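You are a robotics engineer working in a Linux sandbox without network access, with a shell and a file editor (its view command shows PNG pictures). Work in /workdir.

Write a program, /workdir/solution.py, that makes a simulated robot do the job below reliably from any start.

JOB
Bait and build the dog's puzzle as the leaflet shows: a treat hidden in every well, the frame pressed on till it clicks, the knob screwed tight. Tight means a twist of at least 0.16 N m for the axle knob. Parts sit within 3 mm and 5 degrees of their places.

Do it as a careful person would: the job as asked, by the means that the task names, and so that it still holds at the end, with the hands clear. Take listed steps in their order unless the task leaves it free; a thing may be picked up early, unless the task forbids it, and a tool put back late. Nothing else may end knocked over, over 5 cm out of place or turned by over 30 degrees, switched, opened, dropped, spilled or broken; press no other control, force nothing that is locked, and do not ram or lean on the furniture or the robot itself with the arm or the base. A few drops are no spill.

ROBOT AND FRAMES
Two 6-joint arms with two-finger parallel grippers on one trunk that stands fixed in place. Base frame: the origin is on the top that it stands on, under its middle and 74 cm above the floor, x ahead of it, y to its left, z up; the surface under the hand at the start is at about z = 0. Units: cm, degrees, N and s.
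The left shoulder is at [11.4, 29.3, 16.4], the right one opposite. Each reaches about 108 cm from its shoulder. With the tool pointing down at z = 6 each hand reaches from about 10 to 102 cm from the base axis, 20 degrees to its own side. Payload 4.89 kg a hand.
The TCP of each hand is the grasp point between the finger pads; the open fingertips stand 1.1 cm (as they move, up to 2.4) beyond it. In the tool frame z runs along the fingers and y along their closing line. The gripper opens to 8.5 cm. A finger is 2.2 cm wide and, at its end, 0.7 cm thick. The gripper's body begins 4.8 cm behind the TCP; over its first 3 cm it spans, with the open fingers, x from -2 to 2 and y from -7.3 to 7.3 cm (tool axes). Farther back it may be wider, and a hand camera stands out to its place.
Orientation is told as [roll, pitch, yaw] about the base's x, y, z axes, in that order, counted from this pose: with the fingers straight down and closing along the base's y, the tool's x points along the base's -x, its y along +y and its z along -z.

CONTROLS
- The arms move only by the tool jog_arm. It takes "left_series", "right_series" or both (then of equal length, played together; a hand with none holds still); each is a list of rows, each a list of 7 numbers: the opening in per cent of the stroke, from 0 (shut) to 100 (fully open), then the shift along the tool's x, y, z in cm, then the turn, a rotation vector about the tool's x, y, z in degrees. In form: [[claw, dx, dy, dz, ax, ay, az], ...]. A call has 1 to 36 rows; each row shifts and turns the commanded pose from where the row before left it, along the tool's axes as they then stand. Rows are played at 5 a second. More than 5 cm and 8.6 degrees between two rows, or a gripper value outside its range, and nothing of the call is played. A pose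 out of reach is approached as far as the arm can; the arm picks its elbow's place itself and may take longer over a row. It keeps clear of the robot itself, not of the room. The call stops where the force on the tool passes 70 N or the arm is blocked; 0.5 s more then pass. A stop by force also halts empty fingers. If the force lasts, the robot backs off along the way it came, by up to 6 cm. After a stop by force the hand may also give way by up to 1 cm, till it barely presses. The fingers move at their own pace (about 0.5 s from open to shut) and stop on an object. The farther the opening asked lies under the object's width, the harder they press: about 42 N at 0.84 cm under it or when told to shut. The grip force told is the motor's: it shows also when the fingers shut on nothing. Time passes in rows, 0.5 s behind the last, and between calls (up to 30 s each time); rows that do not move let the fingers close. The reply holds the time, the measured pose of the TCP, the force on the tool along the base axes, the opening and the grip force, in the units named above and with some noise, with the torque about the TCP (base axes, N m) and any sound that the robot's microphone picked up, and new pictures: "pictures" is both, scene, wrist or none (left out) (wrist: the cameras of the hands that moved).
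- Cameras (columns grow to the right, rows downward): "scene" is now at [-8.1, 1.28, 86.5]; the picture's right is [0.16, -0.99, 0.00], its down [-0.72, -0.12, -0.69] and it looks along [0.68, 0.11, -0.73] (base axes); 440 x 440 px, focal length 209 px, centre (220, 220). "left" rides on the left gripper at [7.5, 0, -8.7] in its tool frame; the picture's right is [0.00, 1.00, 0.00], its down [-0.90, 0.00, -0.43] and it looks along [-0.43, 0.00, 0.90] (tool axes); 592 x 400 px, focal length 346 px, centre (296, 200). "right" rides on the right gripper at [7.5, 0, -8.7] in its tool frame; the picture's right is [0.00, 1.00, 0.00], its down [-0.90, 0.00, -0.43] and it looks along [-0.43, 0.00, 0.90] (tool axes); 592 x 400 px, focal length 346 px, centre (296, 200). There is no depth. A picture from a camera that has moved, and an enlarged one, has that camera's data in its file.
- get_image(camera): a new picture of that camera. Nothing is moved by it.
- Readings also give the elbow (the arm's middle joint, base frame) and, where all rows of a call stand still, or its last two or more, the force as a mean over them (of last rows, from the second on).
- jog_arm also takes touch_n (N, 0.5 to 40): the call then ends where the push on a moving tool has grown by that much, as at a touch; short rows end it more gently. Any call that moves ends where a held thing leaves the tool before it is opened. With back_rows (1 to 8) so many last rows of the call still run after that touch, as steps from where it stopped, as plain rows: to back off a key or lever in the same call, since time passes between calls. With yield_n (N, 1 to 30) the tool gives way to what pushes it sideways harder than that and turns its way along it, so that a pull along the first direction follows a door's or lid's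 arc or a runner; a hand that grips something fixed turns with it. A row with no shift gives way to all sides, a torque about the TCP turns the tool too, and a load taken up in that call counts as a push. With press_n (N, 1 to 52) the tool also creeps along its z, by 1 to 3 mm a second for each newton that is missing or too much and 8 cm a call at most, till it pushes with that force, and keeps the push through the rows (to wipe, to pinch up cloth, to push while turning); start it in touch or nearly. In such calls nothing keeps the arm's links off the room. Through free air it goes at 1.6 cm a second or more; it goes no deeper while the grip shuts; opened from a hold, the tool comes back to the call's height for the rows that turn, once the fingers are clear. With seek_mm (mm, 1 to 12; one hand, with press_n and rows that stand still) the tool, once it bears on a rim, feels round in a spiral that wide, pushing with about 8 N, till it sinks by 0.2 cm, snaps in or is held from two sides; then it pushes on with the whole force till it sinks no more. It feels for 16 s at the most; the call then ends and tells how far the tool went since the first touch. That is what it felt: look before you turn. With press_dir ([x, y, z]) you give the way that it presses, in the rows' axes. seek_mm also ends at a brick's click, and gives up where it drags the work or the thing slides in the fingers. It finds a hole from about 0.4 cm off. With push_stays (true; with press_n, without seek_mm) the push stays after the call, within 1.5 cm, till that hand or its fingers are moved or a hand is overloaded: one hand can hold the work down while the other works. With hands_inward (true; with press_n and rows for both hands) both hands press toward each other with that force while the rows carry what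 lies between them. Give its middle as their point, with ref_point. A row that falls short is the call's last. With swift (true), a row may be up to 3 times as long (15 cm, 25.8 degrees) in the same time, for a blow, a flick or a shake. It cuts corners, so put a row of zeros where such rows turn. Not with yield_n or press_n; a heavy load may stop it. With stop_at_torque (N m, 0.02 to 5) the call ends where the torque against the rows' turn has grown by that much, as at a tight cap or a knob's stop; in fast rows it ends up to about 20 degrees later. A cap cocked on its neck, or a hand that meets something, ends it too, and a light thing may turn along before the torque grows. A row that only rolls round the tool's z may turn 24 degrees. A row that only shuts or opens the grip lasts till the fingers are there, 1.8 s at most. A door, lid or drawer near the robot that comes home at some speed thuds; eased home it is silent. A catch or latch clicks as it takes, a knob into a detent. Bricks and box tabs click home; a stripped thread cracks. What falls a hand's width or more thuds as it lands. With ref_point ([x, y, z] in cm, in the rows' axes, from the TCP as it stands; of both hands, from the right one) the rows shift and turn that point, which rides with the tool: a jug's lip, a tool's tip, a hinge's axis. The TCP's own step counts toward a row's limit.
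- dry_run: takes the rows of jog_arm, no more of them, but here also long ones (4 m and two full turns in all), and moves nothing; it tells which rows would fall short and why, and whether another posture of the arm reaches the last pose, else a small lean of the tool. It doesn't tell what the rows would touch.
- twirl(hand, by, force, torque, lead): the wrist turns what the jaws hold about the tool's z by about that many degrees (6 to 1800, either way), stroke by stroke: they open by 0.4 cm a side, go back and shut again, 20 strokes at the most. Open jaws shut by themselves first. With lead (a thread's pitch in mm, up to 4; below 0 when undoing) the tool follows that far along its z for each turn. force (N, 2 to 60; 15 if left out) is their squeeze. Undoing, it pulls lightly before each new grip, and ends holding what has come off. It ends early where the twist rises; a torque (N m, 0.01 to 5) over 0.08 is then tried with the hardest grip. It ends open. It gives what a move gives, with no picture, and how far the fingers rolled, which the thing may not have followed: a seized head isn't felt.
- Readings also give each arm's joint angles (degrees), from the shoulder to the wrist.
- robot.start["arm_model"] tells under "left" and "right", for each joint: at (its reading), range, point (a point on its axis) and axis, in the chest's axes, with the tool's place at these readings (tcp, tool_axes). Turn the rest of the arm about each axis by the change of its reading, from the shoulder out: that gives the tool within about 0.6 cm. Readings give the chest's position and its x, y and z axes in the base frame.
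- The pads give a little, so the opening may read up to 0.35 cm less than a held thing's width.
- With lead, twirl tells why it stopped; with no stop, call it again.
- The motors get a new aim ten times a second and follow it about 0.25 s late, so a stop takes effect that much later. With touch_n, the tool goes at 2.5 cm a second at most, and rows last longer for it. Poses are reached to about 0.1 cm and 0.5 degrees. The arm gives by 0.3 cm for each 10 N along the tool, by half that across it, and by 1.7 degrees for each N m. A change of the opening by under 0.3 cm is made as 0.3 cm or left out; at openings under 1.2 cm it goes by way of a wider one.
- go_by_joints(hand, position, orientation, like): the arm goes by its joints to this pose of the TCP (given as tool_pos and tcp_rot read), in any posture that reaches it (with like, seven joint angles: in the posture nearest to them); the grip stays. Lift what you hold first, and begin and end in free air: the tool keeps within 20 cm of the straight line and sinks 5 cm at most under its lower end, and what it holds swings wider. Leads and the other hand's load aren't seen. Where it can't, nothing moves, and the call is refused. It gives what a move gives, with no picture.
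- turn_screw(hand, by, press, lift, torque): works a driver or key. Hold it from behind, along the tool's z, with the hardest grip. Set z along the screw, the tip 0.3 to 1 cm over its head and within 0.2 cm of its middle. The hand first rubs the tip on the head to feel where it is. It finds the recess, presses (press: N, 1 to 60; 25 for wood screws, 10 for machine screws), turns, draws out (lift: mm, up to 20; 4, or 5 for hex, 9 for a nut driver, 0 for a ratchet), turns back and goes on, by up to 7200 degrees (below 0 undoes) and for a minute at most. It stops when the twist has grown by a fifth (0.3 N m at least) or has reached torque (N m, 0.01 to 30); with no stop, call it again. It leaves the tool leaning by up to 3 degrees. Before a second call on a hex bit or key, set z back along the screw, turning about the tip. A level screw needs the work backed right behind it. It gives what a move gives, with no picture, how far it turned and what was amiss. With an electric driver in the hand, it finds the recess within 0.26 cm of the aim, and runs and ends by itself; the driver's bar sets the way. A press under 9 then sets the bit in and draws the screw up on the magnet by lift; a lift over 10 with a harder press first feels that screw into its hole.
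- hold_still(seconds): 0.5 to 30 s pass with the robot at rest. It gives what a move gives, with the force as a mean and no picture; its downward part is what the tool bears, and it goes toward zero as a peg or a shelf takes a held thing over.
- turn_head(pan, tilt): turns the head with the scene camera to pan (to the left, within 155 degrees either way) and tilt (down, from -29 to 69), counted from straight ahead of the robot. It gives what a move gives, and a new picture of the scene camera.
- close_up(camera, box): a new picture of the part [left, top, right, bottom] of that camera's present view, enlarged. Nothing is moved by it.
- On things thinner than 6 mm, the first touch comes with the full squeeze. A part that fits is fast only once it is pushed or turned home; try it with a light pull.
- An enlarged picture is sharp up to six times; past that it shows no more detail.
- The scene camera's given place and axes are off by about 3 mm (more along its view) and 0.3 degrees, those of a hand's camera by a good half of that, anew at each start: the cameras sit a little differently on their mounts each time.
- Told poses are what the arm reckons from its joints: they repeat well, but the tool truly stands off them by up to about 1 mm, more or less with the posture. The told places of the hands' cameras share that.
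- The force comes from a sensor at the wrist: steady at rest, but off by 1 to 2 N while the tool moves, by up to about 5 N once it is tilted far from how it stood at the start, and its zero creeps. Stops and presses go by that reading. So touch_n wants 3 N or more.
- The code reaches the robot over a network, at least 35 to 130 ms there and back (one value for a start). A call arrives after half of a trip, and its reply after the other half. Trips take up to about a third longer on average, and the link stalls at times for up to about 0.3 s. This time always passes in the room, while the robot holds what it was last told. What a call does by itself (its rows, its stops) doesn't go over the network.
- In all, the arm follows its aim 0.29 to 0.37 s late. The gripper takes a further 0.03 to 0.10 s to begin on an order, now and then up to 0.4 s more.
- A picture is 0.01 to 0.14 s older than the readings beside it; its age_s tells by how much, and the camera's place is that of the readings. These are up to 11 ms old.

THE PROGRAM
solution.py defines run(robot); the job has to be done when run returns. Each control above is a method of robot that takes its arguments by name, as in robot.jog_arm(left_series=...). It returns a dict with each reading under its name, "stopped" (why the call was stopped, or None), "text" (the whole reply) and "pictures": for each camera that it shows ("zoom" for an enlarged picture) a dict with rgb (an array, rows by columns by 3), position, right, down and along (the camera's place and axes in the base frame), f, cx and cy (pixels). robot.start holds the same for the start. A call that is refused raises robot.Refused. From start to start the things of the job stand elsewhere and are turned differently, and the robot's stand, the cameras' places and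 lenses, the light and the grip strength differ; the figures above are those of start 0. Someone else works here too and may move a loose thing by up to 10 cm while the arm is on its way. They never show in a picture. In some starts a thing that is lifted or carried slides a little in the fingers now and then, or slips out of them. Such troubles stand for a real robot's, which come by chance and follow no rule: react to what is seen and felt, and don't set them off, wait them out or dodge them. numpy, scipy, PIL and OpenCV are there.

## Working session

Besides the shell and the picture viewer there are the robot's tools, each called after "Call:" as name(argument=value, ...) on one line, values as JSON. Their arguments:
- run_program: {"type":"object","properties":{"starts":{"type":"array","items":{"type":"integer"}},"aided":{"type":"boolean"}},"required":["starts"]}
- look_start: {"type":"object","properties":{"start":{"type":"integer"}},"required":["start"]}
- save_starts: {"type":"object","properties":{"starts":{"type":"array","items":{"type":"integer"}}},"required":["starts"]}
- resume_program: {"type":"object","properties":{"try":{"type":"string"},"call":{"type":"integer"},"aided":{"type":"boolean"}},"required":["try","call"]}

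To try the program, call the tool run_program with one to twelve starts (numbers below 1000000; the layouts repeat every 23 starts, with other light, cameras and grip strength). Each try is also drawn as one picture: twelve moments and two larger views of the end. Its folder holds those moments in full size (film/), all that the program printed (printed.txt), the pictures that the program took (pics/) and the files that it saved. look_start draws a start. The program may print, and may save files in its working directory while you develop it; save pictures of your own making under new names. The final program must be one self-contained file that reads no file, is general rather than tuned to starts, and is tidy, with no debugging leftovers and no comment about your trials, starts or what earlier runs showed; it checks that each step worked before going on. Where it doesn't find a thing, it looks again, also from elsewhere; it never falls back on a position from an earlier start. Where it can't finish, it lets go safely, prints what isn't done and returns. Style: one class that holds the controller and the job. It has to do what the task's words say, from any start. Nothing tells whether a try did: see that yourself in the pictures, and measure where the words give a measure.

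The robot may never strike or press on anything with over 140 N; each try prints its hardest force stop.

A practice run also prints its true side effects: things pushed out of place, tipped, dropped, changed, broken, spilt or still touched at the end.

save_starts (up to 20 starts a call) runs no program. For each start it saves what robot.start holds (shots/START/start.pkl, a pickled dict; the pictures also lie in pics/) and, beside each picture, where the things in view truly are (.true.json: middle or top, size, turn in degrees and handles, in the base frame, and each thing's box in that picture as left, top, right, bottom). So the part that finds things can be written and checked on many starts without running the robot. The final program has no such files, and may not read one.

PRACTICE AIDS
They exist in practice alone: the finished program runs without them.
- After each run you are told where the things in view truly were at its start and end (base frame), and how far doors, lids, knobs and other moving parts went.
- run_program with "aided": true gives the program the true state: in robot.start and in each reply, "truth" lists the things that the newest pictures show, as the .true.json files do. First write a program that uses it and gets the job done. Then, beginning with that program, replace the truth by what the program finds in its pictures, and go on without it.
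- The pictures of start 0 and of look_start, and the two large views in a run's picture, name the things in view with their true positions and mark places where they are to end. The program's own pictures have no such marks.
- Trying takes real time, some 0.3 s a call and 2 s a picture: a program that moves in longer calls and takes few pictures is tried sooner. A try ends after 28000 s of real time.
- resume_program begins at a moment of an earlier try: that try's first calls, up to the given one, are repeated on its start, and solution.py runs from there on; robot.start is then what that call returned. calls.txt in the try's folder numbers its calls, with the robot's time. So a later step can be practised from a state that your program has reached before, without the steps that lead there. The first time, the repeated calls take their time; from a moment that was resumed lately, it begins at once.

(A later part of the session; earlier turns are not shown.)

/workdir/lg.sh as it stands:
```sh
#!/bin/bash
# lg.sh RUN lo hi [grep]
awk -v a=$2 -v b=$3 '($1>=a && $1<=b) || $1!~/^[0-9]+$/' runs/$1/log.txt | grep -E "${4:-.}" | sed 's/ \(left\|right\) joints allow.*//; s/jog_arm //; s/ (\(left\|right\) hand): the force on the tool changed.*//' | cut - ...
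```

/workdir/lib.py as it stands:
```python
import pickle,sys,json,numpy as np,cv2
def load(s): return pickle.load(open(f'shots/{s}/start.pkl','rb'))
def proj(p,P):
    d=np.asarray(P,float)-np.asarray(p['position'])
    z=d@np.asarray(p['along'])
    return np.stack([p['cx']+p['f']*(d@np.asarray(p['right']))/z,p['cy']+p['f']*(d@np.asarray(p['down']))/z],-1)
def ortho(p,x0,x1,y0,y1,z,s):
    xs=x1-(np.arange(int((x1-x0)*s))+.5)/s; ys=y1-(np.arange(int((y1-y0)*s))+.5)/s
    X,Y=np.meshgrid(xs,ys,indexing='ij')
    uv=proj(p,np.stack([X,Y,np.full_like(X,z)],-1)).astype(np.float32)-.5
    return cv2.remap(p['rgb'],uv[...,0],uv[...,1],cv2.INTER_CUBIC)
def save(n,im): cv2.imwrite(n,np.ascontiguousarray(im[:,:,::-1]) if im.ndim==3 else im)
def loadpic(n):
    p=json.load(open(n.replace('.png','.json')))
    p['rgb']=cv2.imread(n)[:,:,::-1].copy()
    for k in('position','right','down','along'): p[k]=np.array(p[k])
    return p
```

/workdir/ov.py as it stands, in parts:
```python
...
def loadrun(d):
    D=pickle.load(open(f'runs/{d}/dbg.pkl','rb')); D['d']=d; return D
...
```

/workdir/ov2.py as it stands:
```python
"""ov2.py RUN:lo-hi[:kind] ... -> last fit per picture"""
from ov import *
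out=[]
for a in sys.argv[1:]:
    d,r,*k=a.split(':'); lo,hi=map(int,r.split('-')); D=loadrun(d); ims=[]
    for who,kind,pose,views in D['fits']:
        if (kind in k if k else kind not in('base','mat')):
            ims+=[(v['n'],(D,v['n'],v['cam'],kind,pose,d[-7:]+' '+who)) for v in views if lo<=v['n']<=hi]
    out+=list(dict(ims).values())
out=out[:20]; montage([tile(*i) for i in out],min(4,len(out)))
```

```bash
cd /workdir && W=260 ./lg.sh 023_start48 1311 1316; W=260 ./lg.sh 023_start53 1116 1120; W=260 ./lg.sh 023_start53 1141 1150;  W=260 ./lg.sh 023_start61 1549 1585; W=260 ./lg.sh 023_start61 1251 1360; grep -n "" runs/023_start61/calls.txt | sed -n '1549,1556p' | cut -c1-200
```

```text
1311 1352.9   best_fit(ring  (V1306 V1311)) -> (ring <48.51 -17.56 2.79 y0.1 t77.0> 0.68)  cpu1.5
1311 1352.9   has_colour() -> True 
1311 1352.9  trace((ring <47.54 -19.47 11.92 y-0.0 t0.8> 1.00)) -> (ring <48.51 -17.56 2.79 y0.1 t77.0> 0.68)  cpu1.7
1311 1352.9 locate(ring) -> (ring <48.51 -17.56 2.79 y0.1 t77.0> 0.68)  cpu1.7
1312 1352.9  plan_grip(ring) -> (<48.46 -16.78 2.97 y-85.9 t103.0> <-1.50 0.00 1.87 y180.0 t110.0> 4.30) 
1314 1359.5  pick !! the arm was stopped on its way
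1314 1359.5 STEP !! Setback('the arm was stopped on its way')
1314 1359.5 === STEP 17 the spacer ring
1116 1293.3   best_fit(ring  (V1111 V1116)) -> (ring <48.40 -7.80 2.28 y12.2 t89.7> 0.84) 
1116 1293.3   has_colour() -> True 
1116 1293.3  trace((ring <45.85 -7.46 2.29 y2.8 t93.1> 0.65)) -> (ring <48.40 -7.80 2.28 y12.2 t89.7> 0.84) 
1116 1293.3 locate(ring) -> (ring <48.40 -7.80 2.28 y12.2 t89.7> 0.84) 
1117 1293.3  plan_grip(ring) -> (<48.36 -7.00 2.29 y-87.4 t90.3> <-1.50 0.00 1.87 y180.0 t110.0> 4.30) 
1119 1300.2  pick !! the arm was stopped on its way
1119 1300.2 STEP !! Setback('the arm was stopped on its way')
1119 1300.2 === STEP 17 the spacer ring
1141 1317.7   best_fit(ring  (V1136 V1141)) -> (ring <48.38 -7.83 2.34 y10.1 t89.9> 0.89) 
1141 1317.7   has_colour() -> True 
1141 1317.7  trace((ring <48.40 -7.80 2.28 y12.2 t89.7> 0.84)) -> (ring <48.38 -7.83 2.34 y10.1 t89.9> 0.89) 
1141 1317.7 locate(ring) -> (ring <48.38 -7.83 2.34 y10.1 t89.9> 0.89) 
1142 1317.7  plan_grip(ring) -> (<48.34 -7.04 2.34 y-87.2 t90.1> <-1.50 0.00 1.87 y180.0 t110.0> 4.30) 
1146 1325.1  fit(ring <48.34 -7.04 2.34 y-87.2 t90.1> (V1146)) -> <48.31 -6.85 2.35 y-87.2 t90.0> 
1146 1325.1  agreement(ring) -> 0.36 
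1148 1326.9  * {'touch_n': 5} pos[48.87, -9.97, 7.52] rot[-0.8, -19.6, 93.3] F[0.6, 1.2, -0.2] T[-0.17, 0.09, 0.04] w5.25 g0.1 stopped in row 3
1149 1328.1  * {} pos[48.88, -11.0, 10.49] rot[-0.9, -19.7, 93.3] F[0.5, 1.5, -0.4] T[-0.19, 0.08, 0.02] w4.33 g0.1 stopped in row 1 (right hand): the held thing left the tool; the commanded pose is now the measured one
1149 1329.0  pick !! something is in the way of the ring
1149 1329.0 STEP !! Setback('something is in the way of the ring')
1149 1329.0 === STEP 17 the spacer ring
1549 1652.0   best_fit(knob  (V1544 V1549)) -> (knob <47.72 -5.32 4.07 y4.7 t28.2> 0.47)  cpu1.8
1549 1652.0   has_colour() -> True 
1549 1652.0  trace((knob <45.92 -5.51 11.88 y21.8 t0.5> 1.00)) -> (knob <47.72 -5.32 4.07 y4.7 t28.2> 0.47)  cpu2.0
1549 1652.0 locate(knob) -> (knob <47.72 -5.32 4.07 y4.7 t28.2> 0.47)  cpu2.0
1550 1652.0  plan_grip(knob) -> (<47.72 -5.32 4.07 y4.7 t28.2> <0.00 0.00 2.73 y45.0 t0.0> 4.75) 
1552 1658.2  pick !! the arm was stopped on its way
1552 1658.2 STEP !! Setback('the arm was stopped on its way')
1552 1658.2 === STEP 18 the knob
1562 1666.0   best_fit(knob  (V1557 V1562)) -> (knob <48.09 -5.25 3.41 y3.0 t18.4> 0.37) 
1562 1666.0  trace((knob <47.72 -5.32 4.07 y4.7 t28.2> 0.47)) -> None 
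1568 1670.7   best_fit(knob  (V1568)) -> (knob <48.28 -4.85 3.20 y16.8 t0.0> 0.40) 
1573 1674.7   best_fit(knob  (V1568 V1573)) -> (knob <48.34 -4.82 3.21 y-4.7 t0.0> 0.32) 
1573 1674.7   best_fit(knob  (V1568 V1573)) -> (knob <47.29 -5.23 4.66 y71.3 t89.5> 0.72)  cpu1.8
1573 1674.7  measure((knob <48.94 -4.07 1.00 y-0.1 t0.0> 0.39)) -> (knob <47.29 -5.23 4.66 y71.3 t89.5> 0.72)  cpu2.8
1573 1674.7 locate(knob) -> (knob <47.29 -5.23 4.66 y71.3 t89.5> 0.72)  cpu4.3
1573 1674.7   plan_grip !! there is no room to take the knob
1573 1674.7  pick !! there is no room to take the knob
1573 1674.7 STEP !! Setback('there is no room to take the knob')
1573 1674.7 === STEP 18 the knob
1579 1681.0   best_fit(knob  (V1579)) -> (knob <48.28 -4.92 3.19 y0.9 t0.0> 0.40) 
1584 1685.0   best_fit(knob  (V1579 V1584)) -> (knob <48.36 -4.85 3.20 y-4.3 t0.0> 0.34) 
1584 1685.0   best_fit(knob  (V1579 V1584)) -> (knob <47.27 -5.23 4.68 y66.5 t88.9> 0.70)  cpu1.8
1584 1685.0  measure((knob <48.93 -4.41 1.00 y-0.1 t0.0> 0.45)) -> (knob <47.27 -5.23 4.68 y66.5 t88.9> 0.70)  cpu2.8
1584 1685.0 locate(knob) -> (knob <47.27 -5.23 4.68 y66.5 t88.9> 0.70)  cpu3.0
1584 1685.0   plan_grip !! there is no room to take the knob
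1584 1685.0  pick !! there is no room to take the knob
1584 1685.0 STEP !! Setback('there is no room to take the knob')
1584 1685.0 === STEP 18 the knob
1251 1335.7   best_fit(lid  (V1246 V1251)) -> (lid <44.17 -12.04 1.24 y-0.4 t1.0> 0.67)  cpu1.9
1251 1335.7   has_colour() -> True 
1251 1335.7  trace((lid <44.32 -11.95 11.93 y-0.2 t0.6> 1.00)) -> (lid <44.17 -12.04 1.24 y-0.4 t1.0> 0.67)  cpu2.1
1251 1335.7 locate(lid) -> (lid <44.17 -12.04 1.24 y-0.4 t1.0> 0.67)  cpu2.1
1252 1335.7  plan_grip(lid) -> (<44.17 -12.04 1.24 y-0.4 t1.0> <-1.00 0.00 2.39 y0.0 t0.0> 5.55) 
1256 1342.0  fit(lid <44.17 -12.04 1.24 y-0.4 t1.0> (V1256)) -> <44.22 -12.03 1.21 y-0.2 t1.0> 
1256 1342.0  agreement(lid) -> 0.66 
1258 1343.0  * {'touch_n': 5} pos[43.14, -12.03, 3.62] rot[1.0, 0.1, -0.2] F[0.6, 1.6, 1.2] T[-0.23, 0.1, -0.01] w5.6 g0.1 
1260 1348.3 pick(lid) -> None in hand <1.09 -0.05 -2.43 y-0.0 t0.1> w4.03 g37.0
1264 1351.9   fit(lid <48.16 -1.03 11.88 y0.3 t0.1> (V1264)) -> <48.19 -1.05 11.77 y0.1 t0.9> 
1264 1351.9   agreement(lid) -> 0.63 
1264 1351.9   best_fit(lid  (V1264)) -> (lid <48.36 -1.03 11.51 y-0.1 t0.9> 0.80) 
1264 1351.9  check_load() -> None in hand <1.29 -0.05 -2.80 y-0.4 t1.0> w4.03 g37.0
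1265 1351.9  fit(base <49.96 7.89 3.24 y0.0 t0.1> (V1265)) -> <49.99 7.91 3.24 y0.0 t0.0> 
1265 1351.9  agreement(base) -> 0.87 
1270 1360.3  settle(<47.05 -1.02 13.77 y0.4 t1.0>) -> None (0.03 0.01 0.09)(0.14 0.02 -0.12)
1271 1360.3  * {'touch_n': 6, 'yield_n': 2} pos[47.03, -0.99, 11.1] rot[0.0, 0.9, 0.5] F[1.1, 1.9, 2.3] T[-0.28, 0.12, 0.02] w4.03 g37.0 stopped in row 18
1272 1364.3  * {'touch_n': 6, 'yield_n': 2} pos[47.12, -0.98, 11.0] rot[0.0, 0.7, 0.5] F[2.4, 1.7, 1.5] T[-0.24, 0.13, 0.02] w4.03 g36.6 stopped in row 4
1275 1368.9   fit(lid <48.38 -1.03 11.98 y0.1 t0.3> (V1275)) -> <48.34 -1.05 12.00 y-0.2 t0.2> 
1275 1368.9   agreement(lid) -> 0.40 
1275 1368.9   best_fit(lid  (V1275)) -> (lid <48.24 -1.03 11.98 y0.3 t11.8> 0.81) 
1275 1368.9  check_load() -> None in hand <1.15 -0.05 -2.81 y-0.2 t11.1> w4.03 g36.2
1275 1368.9  insert !! the lid is askew in the fingers
1275 1368.9 STEP !! Setback('the lid is askew in the fingers')
1276 1368.9  free_place() -> <43.23 -12.10 3.54 y0.0 t11.1> 
1280 1373.3  * {'touch_n': 4} pos[43.22, -12.11, 3.54] rot[0.6, -11.2, -0.2] F[0.8, 1.9, 0.9] T[-0.3, 0.16, -0.05] w4.03 g36.6 
1282 1379.4 lay_down() -> None 
1282 1379.4 === STEP 16 the lid
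1287 1383.8   fit(base <49.99 7.91 3.24 y0.0 t0.0> (V1287)) -> <49.93 7.87 3.22 y-0.0 t0.1> 
1287 1383.8   agreement(base) -> 0.90 
1288 1383.8   best_fit(lid  (V1288)) -> (lid <47.67 -1.38 7.22 y0.5 t0.1> 0.49) 
1288 1383.8   has_colour() -> False 
1288 1383.8  inspect(lid <-1.70 -8.96 4.00 y0.0 t0.0> 0) -> (lid <47.67 -1.38 7.22 y0.5 t0.1> 0.00) 
1293 1387.6   fit(base <49.93 7.87 3.22 y-0.0 t0.1> (V1293)) -> <49.96 7.88 3.23 y-0.0 t0.1> 
1293 1387.6   agreement(base) -> 0.85 
1294 1387.6   best_fit(lid  (V1294)) -> (lid <47.79 -1.67 7.26 y0.8 t0.1> 0.45) 
1294 1387.6   has_colour() -> False 
1294 1387.6  inspect(lid <-1.70 -8.96 4.00 y0.0 t0.0> 7) -> (lid <47.79 -1.67 7.26 y0.8 t0.1> 0.00) 
1294 1387.6 sits(lid <-1.70 -8.96 4.00 y0.0 t0.0>) -> False 
1300 1392.0   best_fit(lid  (V1300)) -> (lid <44.72 -12.13 1.04 y-0.4 t0.0> 0.86) 
1300 1392.0  measure((lid <44.57 -12.12 1.00 y-0.1 t0.0> 0.76)) -> (lid <44.72 -12.13 1.04 y-0.4 t0.0> 0.86) 
1300 1392.0 locate(lid) -> (lid <44.72 -12.13 1.04 y-0.4 t0.0> 0.86) 
1301 1392.0  plan_grip(lid) -> (<44.72 -12.13 1.04 y-0.4 t0.0> <-1.00 0.00 2.39 y0.0 t0.0> 5.55) 
1305 1397.0  fit(lid <44.72 -12.13 1.04 y-0.4 t0.0> (V1305)) -> <44.71 -12.14 1.05 y-0.3 t0.3> 
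1305 1397.0  agreement(lid) -> 0.86 
1307 1398.0  * {'touch_n': 5} pos[43.72, -12.05, 3.48] rot[-0.1, 0.4, -0.3] F[0.3, 1.8, 0.8] T[-0.27, 0.06, 0.0] w5.6 g0.0 
1309 1401.8  * {} pos[43.66, -12.11, 6.52] rot[-0.1, 0.4, -0.4] F[0.7, 2.0, 0.0] T[-0.28, 0.11, -0.01] w3.07 g0.1 stopped in row 4 (right hand): the held thing left the tool; the commanded pose is now the measured one
1310 1404.6  pick !! the lid has slipped from the fingers
1310 1404.6 STEP !! Setback('the lid has slipped from the fingers')
1312 1407.5 === STEP 16 the lid
1317 1411.5   fit(base <49.96 7.88 3.23 y-0.0 t0.1> (V1317)) -> <49.93 7.85 3.23 y-0.0 t0.1> 
1317 1411.5   agreement(base) -> 0.90 
1318 1411.5   best_fit(lid  (V1318)) -> (lid <47.67 -1.40 7.23 y0.5 t0.1> 0.50) 
1318 1411.5   has_colour() -> False 
1318 1411.5  inspect(lid <-1.70 -8.96 4.00 y0.0 t0.0> 0) -> (lid <47.67 -1.40 7.23 y0.5 t0.1> 0.00) 
1323 1415.2   fit(base <49.93 7.85 3.23 y-0.0 t0.1> (V1323)) -> <49.96 7.87 3.23 y-0.0 t0.1> 
1323 1415.2   agreement(base) -> 0.87 
1324 1415.2   best_fit(lid  (V1324)) -> (lid <47.79 -1.67 7.25 y0.9 t0.1> 0.44) 
1324 1415.2   has_colour() -> False 
1324 1415.2  inspect(lid <-1.70 -8.96 4.00 y0.0 t0.0> 7) -> (lid <47.79 -1.67 7.25 y0.9 t0.1> 0.00) 
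1324 1415.2 sits(lid <-1.70 -8.96 4.00 y0.0 t0.0>) -> False 
1334 1422.8   best_fit(lid  (V1329 V1334)) -> (lid <44.16 -12.11 1.14 y-0.6 t0.3> 0.72)  cpu1.5
1334 1422.8   has_colour() -> True 
1334 1422.8  trace((lid <44.64 -12.21 4.05 y-0.3 t0.3> 1.00)) -> (lid <44.16 -12.11 1.14 y-0.6 t0.3> 0.72)  cpu1.7
1334 1422.8 locate(lid) -> (lid <44.16 -12.11 1.14 y-0.6 t0.3> 0.72)  cpu1.7
1335 1422.8  plan_grip(lid) -> (<44.16 -12.11 1.14 y-0.6 t0.3> <-1.00 0.00 2.39 y0.0 t0.0> 5.55) 
1339 1428.5  fit(lid <44.16 -12.11 1.14 y-0.6 t0.3> (V1339)) -> <44.17 -12.11 1.12 y-0.5 t0.7> 
1339 1428.5  agreement(lid) -> 0.86 
1341 1429.5  * {'touch_n': 5} pos[43.23, -12.15, 3.48] rot[-0.4, 0.5, -0.6] F[1.3, 1.6, 1.0] T[-0.23, 0.18, 0.0] w5.52 g0.0 
1343 1434.8 pick(lid) -> None in hand <0.96 0.06 -2.36 y0.1 t0.2> w4.08 g37.0
1347 1438.4   fit(lid <48.28 -1.09 11.97 y-0.0 t0.3> (V1347)) -> <48.33 -1.19 11.86 y0.2 t0.4> 
1347 1438.4   agreement(lid) -> 0.64 
1347 1438.4   best_fit(lid  (V1347)) -> (lid <48.46 -1.18 11.64 y0.1 t1.2> 0.77) 
1347 1438.4  check_load() -> None in hand <1.14 -0.03 -2.68 y0.2 t1.3> w4.08 g37.4
1348 1438.4  fit(base <49.96 7.87 3.23 y-0.0 t0.1> (V1348)) -> <49.96 7.93 3.24 y0.1 t0.1> 
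1348 1438.4  agreement(base) -> 0.84 
1353 1446.9  settle(<47.19 -0.99 13.65 y-0.1 t1.2>) -> None (0.02 -0.01 -0.03)(-0.21 -0.34 -0.09)
1354 1446.9  * {'touch_n': 6, 'yield_n': 2} pos[47.25, -0.99, 10.73] rot[-0.4, 0.8, -0.1] F[2.5, 1.7, 0.3] T[-0.26, 0.11, -0.01] w4.08 g37.6 stopped in row 17
1355 1450.8  * {'touch_n': 6, 'yield_n': 2} pos[47.26, -0.97, 10.15] rot[-0.4, 0.6, 0.0] F[-0.9, 1.0, 2.8] T[-0.22, 0.01, 0.01] w4.03 g37.2 
1355 1452.4 insert(<-1.70 -8.96 4.00 y0.0 t0.0> 7.20 4.00) -> None 
1549:1549 1652.0 s close_up
1550:1550 1653.9 s dry_run
1551:1551 1656.6 s jog_arm
1552:1552 1658.2 s jog_arm
1553:1553 1658.2 s dry_run
1554:1554 1659.6 s jog_arm
1555:1555 1661.4 s jog_arm
1556:1556 1662.4 s hold_still
```

```bash
cd /workdir && cat t1.py | head -40; cat > t25.py <<'E'
from ov import *
for d,ns in (('023_start61',(1551,1552)),('023_start53',(1118,1119)),('023_start48',(1313,1314))):
    D=loadrun(d)
    for n in ns:
        r=D['replies'][n][2]
        print(d,n,{k:v for k,v in r.items() if k.startswith('right') or k=='stopped'})
D=loadrun('023_start61')
r=D['replies'][1573][2]; print(r.keys()); 
for t in r['truth']: print(t)
E
python3 t25.py
```

```text
from lib import *
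import time,glob
exec(''.join(open(f).read() for f in sorted(glob.glob('src/*.py'))))
np.set_printoptions(suppress=True,precision=2,linewidth=170)
class R_:
    def __init__(s,n): s.start=load(n)
def V(n=0): return PuzzleBuilder(R_(n))
def draw(v,im,kind,pose,view,k=1,col=(255,0,0)):
    for u in v.project(view,v.edges(kind,pose,view)[0]): cv2.circle(im,tuple(int(a*k) for a in u),0 if k<=1 else 1,col,-1)
    return im
023_start61 1551 {'stopped': None, 'right_tool_pos': [49.66, -3.1, 23.18], 'right_tcp_rot': [0.0, 28.3, 49.8], 'right_contact_force': [1.3, 1.9, 0.6], 'right_wrist_torque': [-0.21, 0.12, 0.02], 'right_width': 4.72, 'right_finger_force': 0.2, 'right_joint angles': [32.0, 29.2, 0.0, 67.3, 69.4, 98.4, -15.8], 'right_elbow': [23.2, -30.4, 53.51], "right joints allow a turn about the tool's z of": [190.0, -160.0]}
023_start61 1552 {'stopped': None, 'right_tool_pos': [49.52, -2.95, 10.44], 'right_tcp_rot': [1.1, 28.2, 50.6], 'right_contact_force': [-5.6, -1.3, 26.0], 'right_wrist_torque': [0.14, 0.7, 0.21], 'right_width': 4.88, 'right_finger_force': 4.9, 'right_joint angles': [31.9, 33.8, 0.0, 79.3, 85.8, 97.6, -16.6], 'right_elbow': [25.69, -28.91, 51.69], "right joints allow a turn about the tool's z of": [190.0, -160.0]}
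023_start53 1118 {'stopped': None, 'right_tool_pos': [48.49, -10.07, 15.62], 'right_tcp_rot': [0.2, -20.2, 92.8], 'right_contact_force': [0.6, 1.0, 0.1], 'right_wrist_torque': [-0.17, 0.09, 0.03], 'right_width': 4.37, 'right_finger_force': 0.1, 'right_joint angles': [12.9, 5.5, 0.0, 116.9, 125.9, 70.1, -79.3], 'right_elbow': [9.82, -40.4, 58.7], "right joints allow a turn about the tool's z of": [250.0, -90.0]}
023_start53 1119 {'stopped': None, 'right_tool_pos': [48.81, -10.05, 7.82], 'right_tcp_rot': [-1.4, -20.4, 92.7], 'right_contact_force': [4.8, 0.3, 17.9], 'right_wrist_torque': [-0.21, -0.39, 0.02], 'right_width': 4.16, 'right_finger_force': 4.5, 'right_joint angles': [12.9, 13.1, 0.0, 123.0, 141.3, 70.2, -78.6], 'right_elbow': [15.18, -39.2, 57.81], "right joints allow a turn about the tool's z of": [250.0, -90.0]}
023_start48 1313 {'stopped': None, 'right_tool_pos': [48.81, -20.82, 20.98], 'right_tcp_rot': [0.5, -33.2, 93.9], 'right_contact_force': [1.8, -3.1, 0.9], 'right_wrist_torque': [0.3, 0.21, 0.09], 'right_width': 4.37, 'right_finger_force': 0.0, 'right_joint angles': [-7.2, -4.1, 0.0, 118.5, 106.7, 57.6, -103.5], 'right_elbow': [3.11, -40.92, 58.8], "right joints allow a turn about the tool's z of": [270.0, -70.0]}
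023_start48 1314 {'stopped': None, 'right_tool_pos': [49.08, -20.95, 7.74], 'right_tcp_rot': [-1.7, -33.3, 95.1], 'right_contact_force': [5.5, -1.2, 20.3], 'right_wrist_torque': [0.2, -0.28, 0.1], 'right_width': 4.48, 'right_finger_force': 5.1, 'right_joint angles': [-7.5, 8.5, 0.0, 130.1, 132.4, 57.2, -103.9], 'right_elbow': [12.4, -42.11, 58.4], "right joints allow a turn about the tool's z of": [270.0, -70.0]}
dict_keys(['stopped', 'text', '3.10 times; it has an f, cx and cy of its own', 'truth'])
{'name': 'swivel cup', 'centre': [48.6, -0.9, 4.2], 'size': [4.8, 10.8, 2.0], 'yaw': 91.0, 'tilt': 0, 'foot_top_z': [3.2, 5.2]}
{'name': 'swivel cup', 'centre': [48.5, -0.5, 6.2], 'size': [4.8, 10.8, 2.0], 'yaw': 97.0, 'tilt': 0, 'foot_top_z': [5.2, 7.2]}
{'name': 'swivel lid', 'centre': [48.5, -0.5, 7.7], 'size': [4.8, 10.8, 1.0], 'yaw': 97.0, 'tilt': 0, 'foot_top_z': [7.2, 8.2]}
{'name': 'spacer ring', 'centre': [44.7, -1.0, 8.6], 'size': [2.8, 2.8, 0.8], 'yaw': -73.0, 'tilt': 180, 'foot_top_z': [8.2, 9.0]}
{'name': 'lock pin', 'centre': [55.5, -15.5, 5.1], 'size': [1.8, 1.8, 8.2], 'yaw': 90.0, 'tilt': 0, 'foot_top_z': [1.0, 9.2]}
{'name': 'puzzle slider', 'centre': [45.0, 8.0, 4.6], 'size': [4.4, 4.8, 2.8], 'yaw': 90.0, 'tilt': 0, 'foot_top_z': [3.2, 6.0]}
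{'name': 'puzzle slider', 'centre': [54.9, 8.1, 4.6], 'size': [4.4, 4.8, 2.8], 'yaw': -90.0, 'tilt': 0, 'foot_top_z': [3.2, 6.0]}
{'name': 'hiding cone', 'centre': [32.2, 15.0, 2.3], 'size': [4.4, 4.4, 4.6], 'yaw': -172.0, 'tilt': 140, 'foot_top_z': [-1.0, 5.5]}
{'name': 'hiding cone', 'centre': [55.7, 16.2, 4.8], 'size': [4.4, 4.4, 4.6], 'yaw': 63.0, 'tilt': 0, 'foot_top_z': [2.5, 7.1]}
{'name': 'hiding cone', 'centre': [50.1, 18.8, 4.8], 'size': [4.4, 4.4, 4.6], 'yaw': 70.0, 'tilt': 0, 'foot_top_z': [2.5, 7.1]}
{'name': 'round dog treat', 'centre': [44.1, 16.2, 2.4], 'size': [2.6, 2.6, 1.2], 'yaw': 62.0, 'tilt': 0, 'foot_top_z': [1.8, 3.0]}
{'name': 'axle knob', 'centre': [48.3, -4.8, 4.8], 'size': [3.4, 3.4, 2.2], 'yaw': 112.0, 'tilt': 90, 'foot_top_z': [2.6, 7.0]}
{'name': 'slider frame', 'centre': [50.0, 8.0, 4.4], 'size': [5.8, 18.0, 0.9], 'yaw': 90.0, 'tilt': 0, 'foot_top_z': [4.0, 4.9]}
{'name': 'dog puzzle base', 'centre': [50.0, 8.0, 5.7], 'size': [29.0, 19.0, 9.3], 'yaw': 90.0, 'tilt': 0, 'foot_top_z': [1.0, 10.3]}
{'name': 'baiting board', 'centre': [53.0, 8.0, 1.6], 'size': [86.0, 34.0, 3.2], 'yaw': 90.0, 'tilt': 0, 'foot_top_z': [0.0, 3.2]}
{'name': 'dog puzzle leaflet', 'centre': [20.0, -0.3, 13.3], 'size': [42.0, 19.3, 26.5], 'yaw': 88.0, 'tilt': 0, 'foot_top_z': [0.0, 26.5]}
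```

```bash
cd /workdir && cat > tr.py <<'E'
"""tr.py RUN name lo hi: truth history"""
from ov import *
D=loadrun(sys.argv[1]); last=None
for n,r in D['replies'].items():
    if int(sys.argv[3])<=n<=int(sys.argv[4]):
        t=[(t['centre'],t['yaw'],t['tilt']) for t in r[2].get('truth') or [] if sys.argv[2] in t['name']]
        if t and t!=last: print(n,r[0],t); last=t
E
python3 tr.py 023_start48 knob 1480 1700; python3 tr.py 023_start53 knob 1260 1610; W=330 ./lg.sh 023_start53 1324 1400 "twirl|measure|plan_grip|check_load|STEP|feel"; W=330 ./lg.sh 023_start48 1516 1570 "twirl|measure|plan_grip|check_load|STEP|feel"
```

```text
1480 jog_arm [([65.4, -44.9, 2.1], -126.0, 0)]
1499 jog_arm [([65.4, -44.8, 2.1], -126.0, 1)]
1500 jog_arm [([65.5, -44.8, 5.1], -126.0, 1)]
1501 jog_arm [([65.5, -44.8, 13.3], -126.0, 1)]
1502 jog_arm [([58.7, -33.8, 13.2], -126.0, 1)]
1503 jog_arm [([60.2, -38.6, 2.1], 170.0, 180)]
1525 jog_arm [([60.1, -38.7, 2.2], 176.0, 176)]
1526 jog_arm [([60.1, -38.7, 5.2], 176.0, 176)]
1527 jog_arm [([60.1, -38.7, 13.9], 176.0, 176)]
1528 jog_arm [([44.7, -11.1, 13.8], -156.0, 173)]
1529 hold_still [([44.7, -11.2, 13.8], -156.0, 173)]
1532 jog_arm [([44.6, -11.3, 12.8], -156.0, 175)]
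1533 jog_arm [([44.6, -11.2, 12.8], -156.0, 175)]
1534 jog_arm [([44.6, -11.3, 12.9], -156.0, 175)]
1535 jog_arm [([44.6, -11.4, 12.7], -156.0, 175)]
1536 jog_arm [([44.6, -11.3, 12.8], -156.0, 175)]
1537 jog_arm [([44.6, -11.3, 11.8], -156.0, 175)]
1538 twirl [([48.7, -7.2, 4.6], -66.0, 29)]
1599 jog_arm [([48.7, -7.2, 4.6], -67.0, 29)]
1600 jog_arm [([48.7, -7.2, 7.6], -67.0, 29)]
1602 jog_arm [([48.6, -7.2, 9.6], -67.0, 29)]
1603 jog_arm [([65.1, -8.0, 9.6], -66.0, 1)]
1604 jog_arm [([65.1, -7.9, 5.1], -67.0, 1)]
1605 jog_arm [([65.1, -8.0, 2.2], -67.0, 1)]
1606 jog_arm [([65.1, -8.0, 2.1], -67.0, 0)]
1634 jog_arm [([65.0, -7.7, 2.1], -67.0, 0)]
1635 hold_still [([64.5, -2.0, 2.1], -70.0, 0)]
1660 jog_arm [([64.5, -2.0, 2.1], -71.0, 0)]
1661 jog_arm [([64.5, -2.0, 5.1], -71.0, 0)]
1662 jog_arm [([64.5, -2.0, 13.2], -71.0, 0)]
1663 jog_arm [([44.8, -11.2, 13.1], -67.0, 0)]
1664 hold_still [([44.9, -11.2, 13.1], -67.0, 0)]
1667 jog_arm [([44.8, -11.1, 12.2], -68.0, 1)]
1668 jog_arm [([44.7, -11.1, 12.3], -68.0, 0)]
1669 jog_arm [([44.8, -11.1, 12.2], -68.0, 0)]
1670 jog_arm [([44.7, -11.1, 12.2], -68.0, 0)]
1671 jog_arm [([44.7, -11.1, 12.3], -68.0, 1)]
1672 jog_arm [([44.8, -11.1, 11.2], -68.0, 1)]
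1673 twirl [([44.8, -11.0, 10.9], -158.0, 0)]
1675 twirl [([44.7, -11.0, 10.7], 111.0, 0)]
1677 twirl [([44.7, -11.0, 10.5], 21.0, 0)]
1679 twirl [([44.7, -11.0, 10.4], -69.0, 0)]
1681 twirl [([44.7, -11.0, 10.2], -158.0, 0)]
1683 twirl [([44.7, -11.0, 10.2], 170.0, 0)]
1260 jog_arm [([46.9, -36.8, 1.1], -43.0, 0)]
1286 jog_arm [([46.8, -36.8, 1.1], -43.0, 0)]
1287 jog_arm [([46.8, -36.8, 4.1], -43.0, 0)]
1289 jog_arm [([46.9, -36.8, 5.2], -43.0, 0)]
1290 jog_arm [([47.4, -30.0, 5.0], -127.0, 3)]
1291 jog_arm [([47.3, -30.0, 2.2], -127.0, 3)]
1292 jog_arm [([47.3, -30.0, 2.1], -127.0, 0)]
1308 jog_arm [([47.2, -30.0, 4.3], -127.0, 2)]
1309 jog_arm [([47.3, -30.0, 12.2], -127.0, 2)]
1310 jog_arm [([46.1, -17.0, 12.3], -127.0, 2)]
1311 jog_arm [([42.4, -13.8, 2.1], -136.0, 180)]
1361 jog_arm [([42.4, -13.9, 2.1], -136.0, 180)]
1362 jog_arm [([42.4, -13.9, 5.1], -136.0, 180)]
1363 jog_arm [([42.4, -13.9, 13.4], -136.0, 180)]
1364 jog_arm [([44.9, -1.0, 13.4], -112.0, 180)]
1367 get_image [([44.9, -1.0, 13.5], -112.0, 180)]
1368 jog_arm [([44.8, -1.0, 12.5], -113.0, 180)]
1369 jog_arm [([44.8, -1.0, 12.4], -113.0, 180)]
1370 jog_arm [([44.7, -1.0, 12.4], -113.0, 180)]
1371 jog_arm [([44.8, -1.0, 12.4], -113.0, 180)]
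1372 jog_arm [([44.8, -1.1, 12.4], -113.0, 180)]
1373 jog_arm [([44.8, -1.0, 11.4], -113.0, 180)]
1374 twirl [([44.8, -1.0, 11.4], 157.0, 180)]
1376 twirl [([44.8, -1.1, 11.4], 67.0, 180)]
1378 twirl [([47.4, 3.8, 4.8], -1.0, 90)]
1417 jog_arm [([47.6, 3.9, 4.8], -1.0, 90)]
1418 jog_arm [([47.5, 4.0, 7.7], -1.0, 90)]
1420 jog_arm [([47.4, 4.0, 8.7], -1.0, 90)]
1421 jog_arm [([64.8, 5.5, 9.2], -49.0, 157)]
1422 jog_arm [([64.7, 5.5, 6.0], -49.0, 157)]
1423 jog_arm [([64.7, 5.5, 3.0], -49.0, 157)]
1424 jog_arm [([64.9, 6.0, 2.1], -52.0, 180)]
1492 jog_arm [([64.9, 6.1, 2.1], -52.0, 180)]
1493 jog_arm [([64.9, 6.1, 5.0], -52.0, 180)]
1494 jog_arm [([64.9, 6.1, 13.4], -52.0, 180)]
1495 jog_arm [([44.8, -0.9, 13.3], -67.0, 180)]
1496 hold_still [([44.9, -0.9, 13.3], -67.0, 180)]
1499 jog_arm [([44.7, -0.9, 12.5], -68.0, 179)]
1500 jog_arm [([44.7, -0.9, 12.5], -67.0, 179)]
1501 jog_arm [([44.8, -0.9, 12.5], -67.0, 179)]
1502 jog_arm [([44.7, -0.9, 12.4], -67.0, 179)]
1503 jog_arm [([44.7, -1.0, 12.5], -67.0, 179)]
1504 jog_arm [([44.7, -0.9, 11.5], -67.0, 179)]
1505 twirl [([44.7, -0.9, 11.4], -157.0, 180)]
1507 twirl [([44.8, -1.0, 11.4], 113.0, 180)]
1509 twirl [([44.8, -1.1, 11.4], 23.0, 180)]
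1511 twirl [([44.7, -1.0, 11.4], -67.0, 180)]
1513 twirl [([44.7, -0.9, 11.4], -157.0, 180)]
1515 twirl [([44.8, -1.0, 11.4], 113.0, 180)]
1517 twirl [([44.7, -1.1, 11.4], 22.0, 180)]
1519 twirl [([30.5, -2.4, 1.1], 131.0, 0)]
1578 jog_arm [([30.5, -2.3, 4.1], 131.0, 0)]
1579 jog_arm [([30.5, -2.3, 13.1], 131.0, 0)]
1580 jog_arm [([44.8, -1.1, 13.1], -22.0, 0)]
1584 jog_arm [([44.8, -1.0, 12.0], -23.0, 0)]
1585 jog_arm [([44.7, -1.0, 12.2], -23.0, 0)]
1586 jog_arm [([44.8, -1.0, 12.0], -23.0, 0)]
1587 jog_arm [([44.8, -1.0, 11.1], -23.0, 0)]
1588 twirl [([44.7, -1.0, 10.8], -113.0, 0)]
1590 twirl [([44.7, -1.0, 10.7], 157.0, 0)]
1592 twirl [([44.7, -1.0, 10.5], 67.0, 0)]
1594 twirl [([44.6, -1.0, 10.3], -23.0, 0)]
1596 twirl [([44.6, -1.0, 10.2], -22.0, 0)]
1342 1532.4  measure((knob <42.03 -14.30 1.00 y0.1 t0.0> 0.29)) -> (knob <41.41 -12.88 2.16 y25.3 t100.8> 0.52)  cpu3.1
1342 1532.4   plan_grip !! there is no room to take the knob
1342 1532.4 STEP !! Setback('there is no room to take the knob')
1342 1532.4 === STEP 18 the knob
1353 1543.8  measure((knob <42.03 -13.97 1.00 y0.1 t0.0> 0.28)) -> (knob <42.39 -13.82 0.67 y22.0 t0.0> 0.58)  cpu2.9
1354 1543.8  plan_grip(knob) -> (<42.39 -13.82 0.67 y22.0 t0.0> <0.00 0.00 2.73 y0.0 t0.0> 4.75) 
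1366 1561.6  check_load() -> None in hand <0.08 0.01 -2.77 y0.5 t0.3> w3.13 g30.7
1374 1572.5  * twirl {'hand': 'right', 'by': 450, 'force': 30, 'lead': 1.25, 'torque': 0.24} pos[44.86, -1.07, 12.67] rot[0.5, -0.2, -45.1] F[0.4, 1.6, 0.1] T[-0.26, 0.04, -0.02] w4.77 g0.0 fingers rolled: 450.0 / strokes: 4
1376 1604.8  * twirl {'hand': 'right', 'by': 450, 'force': 30, 'lead': 1.25, 'torque': 0.24} pos[44.85, -1.15, 12.71] rot[0.1, -0.8, 44.9] F[1.0, 0.6, -0.6] T[-0.1, 0.13, 0.0] w4.77 g0.0 fingers rolled: 450.0 / strokes: 4
1378 1646.8  * twirl {'hand': 'right', 'by': 450, 'force': 30, 'lead': 1.25, 'torque': 0.24} pos[44.9, -0.91, 12.41] rot[0.4, -0.9, 64.7] F[0.2, 0.7, 0.3] T[-0.11, 0.21, 0.04] w0.76 g37.1 fingers rolled: 160.0 / strokes: 2 / stopped: the grip shut on nothing
1378 1668.8 STEP !! Setback("the knob doesn't take the thread")
1378 1668.8 === STEP 18 the knob
1518 1536.7  plan_grip(knob) -> (<60.45 -38.58 0.40 y66.3 t8.0> <0.00 0.00 3.53 y-45.0 t0.0> 4.75) 
1530 1553.1  check_load() -> None in hand <-0.03 0.00 -3.50 y45.3 t2.1> w3.15 g35.6
1538 1562.6  * twirl {'hand': 'right', 'by': 450, 'force': 30, 'lead': 1.25, 'torque': 0.24} pos[44.68, -11.12, 13.0] rot[-0.2, -2.0, 55.1] F[0.8, 0.8, 0.5] T[-0.12, 0.12, 0.0] w0.0 g27.6 fingers rolled: 170.0 / strokes: 2 / stopped: the grip shut on nothing
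1538 1584.2 STEP !! Setback("the knob doesn't take the thread")
1538 1584.2 === STEP 18 the knob
1567 1612.1  measure((knob <49.69 -6.94 1.00 y-0.0 t0.0> 0.31)) -> (knob <47.61 -7.61 4.96 y-10.1 t100.4> 0.55)  cpu2.8
1567 1612.1   plan_grip !! there is no room to take the knob
1567 1612.1 STEP !! Setback('there is no room to take the knob')
1567 1612.1 === STEP 18 the knob
```

```bash
cd /workdir && python3 ov2.py 023_start53:1315-1365:knob 023_start48:1505-1600:knob
```

```text
(no output)
```

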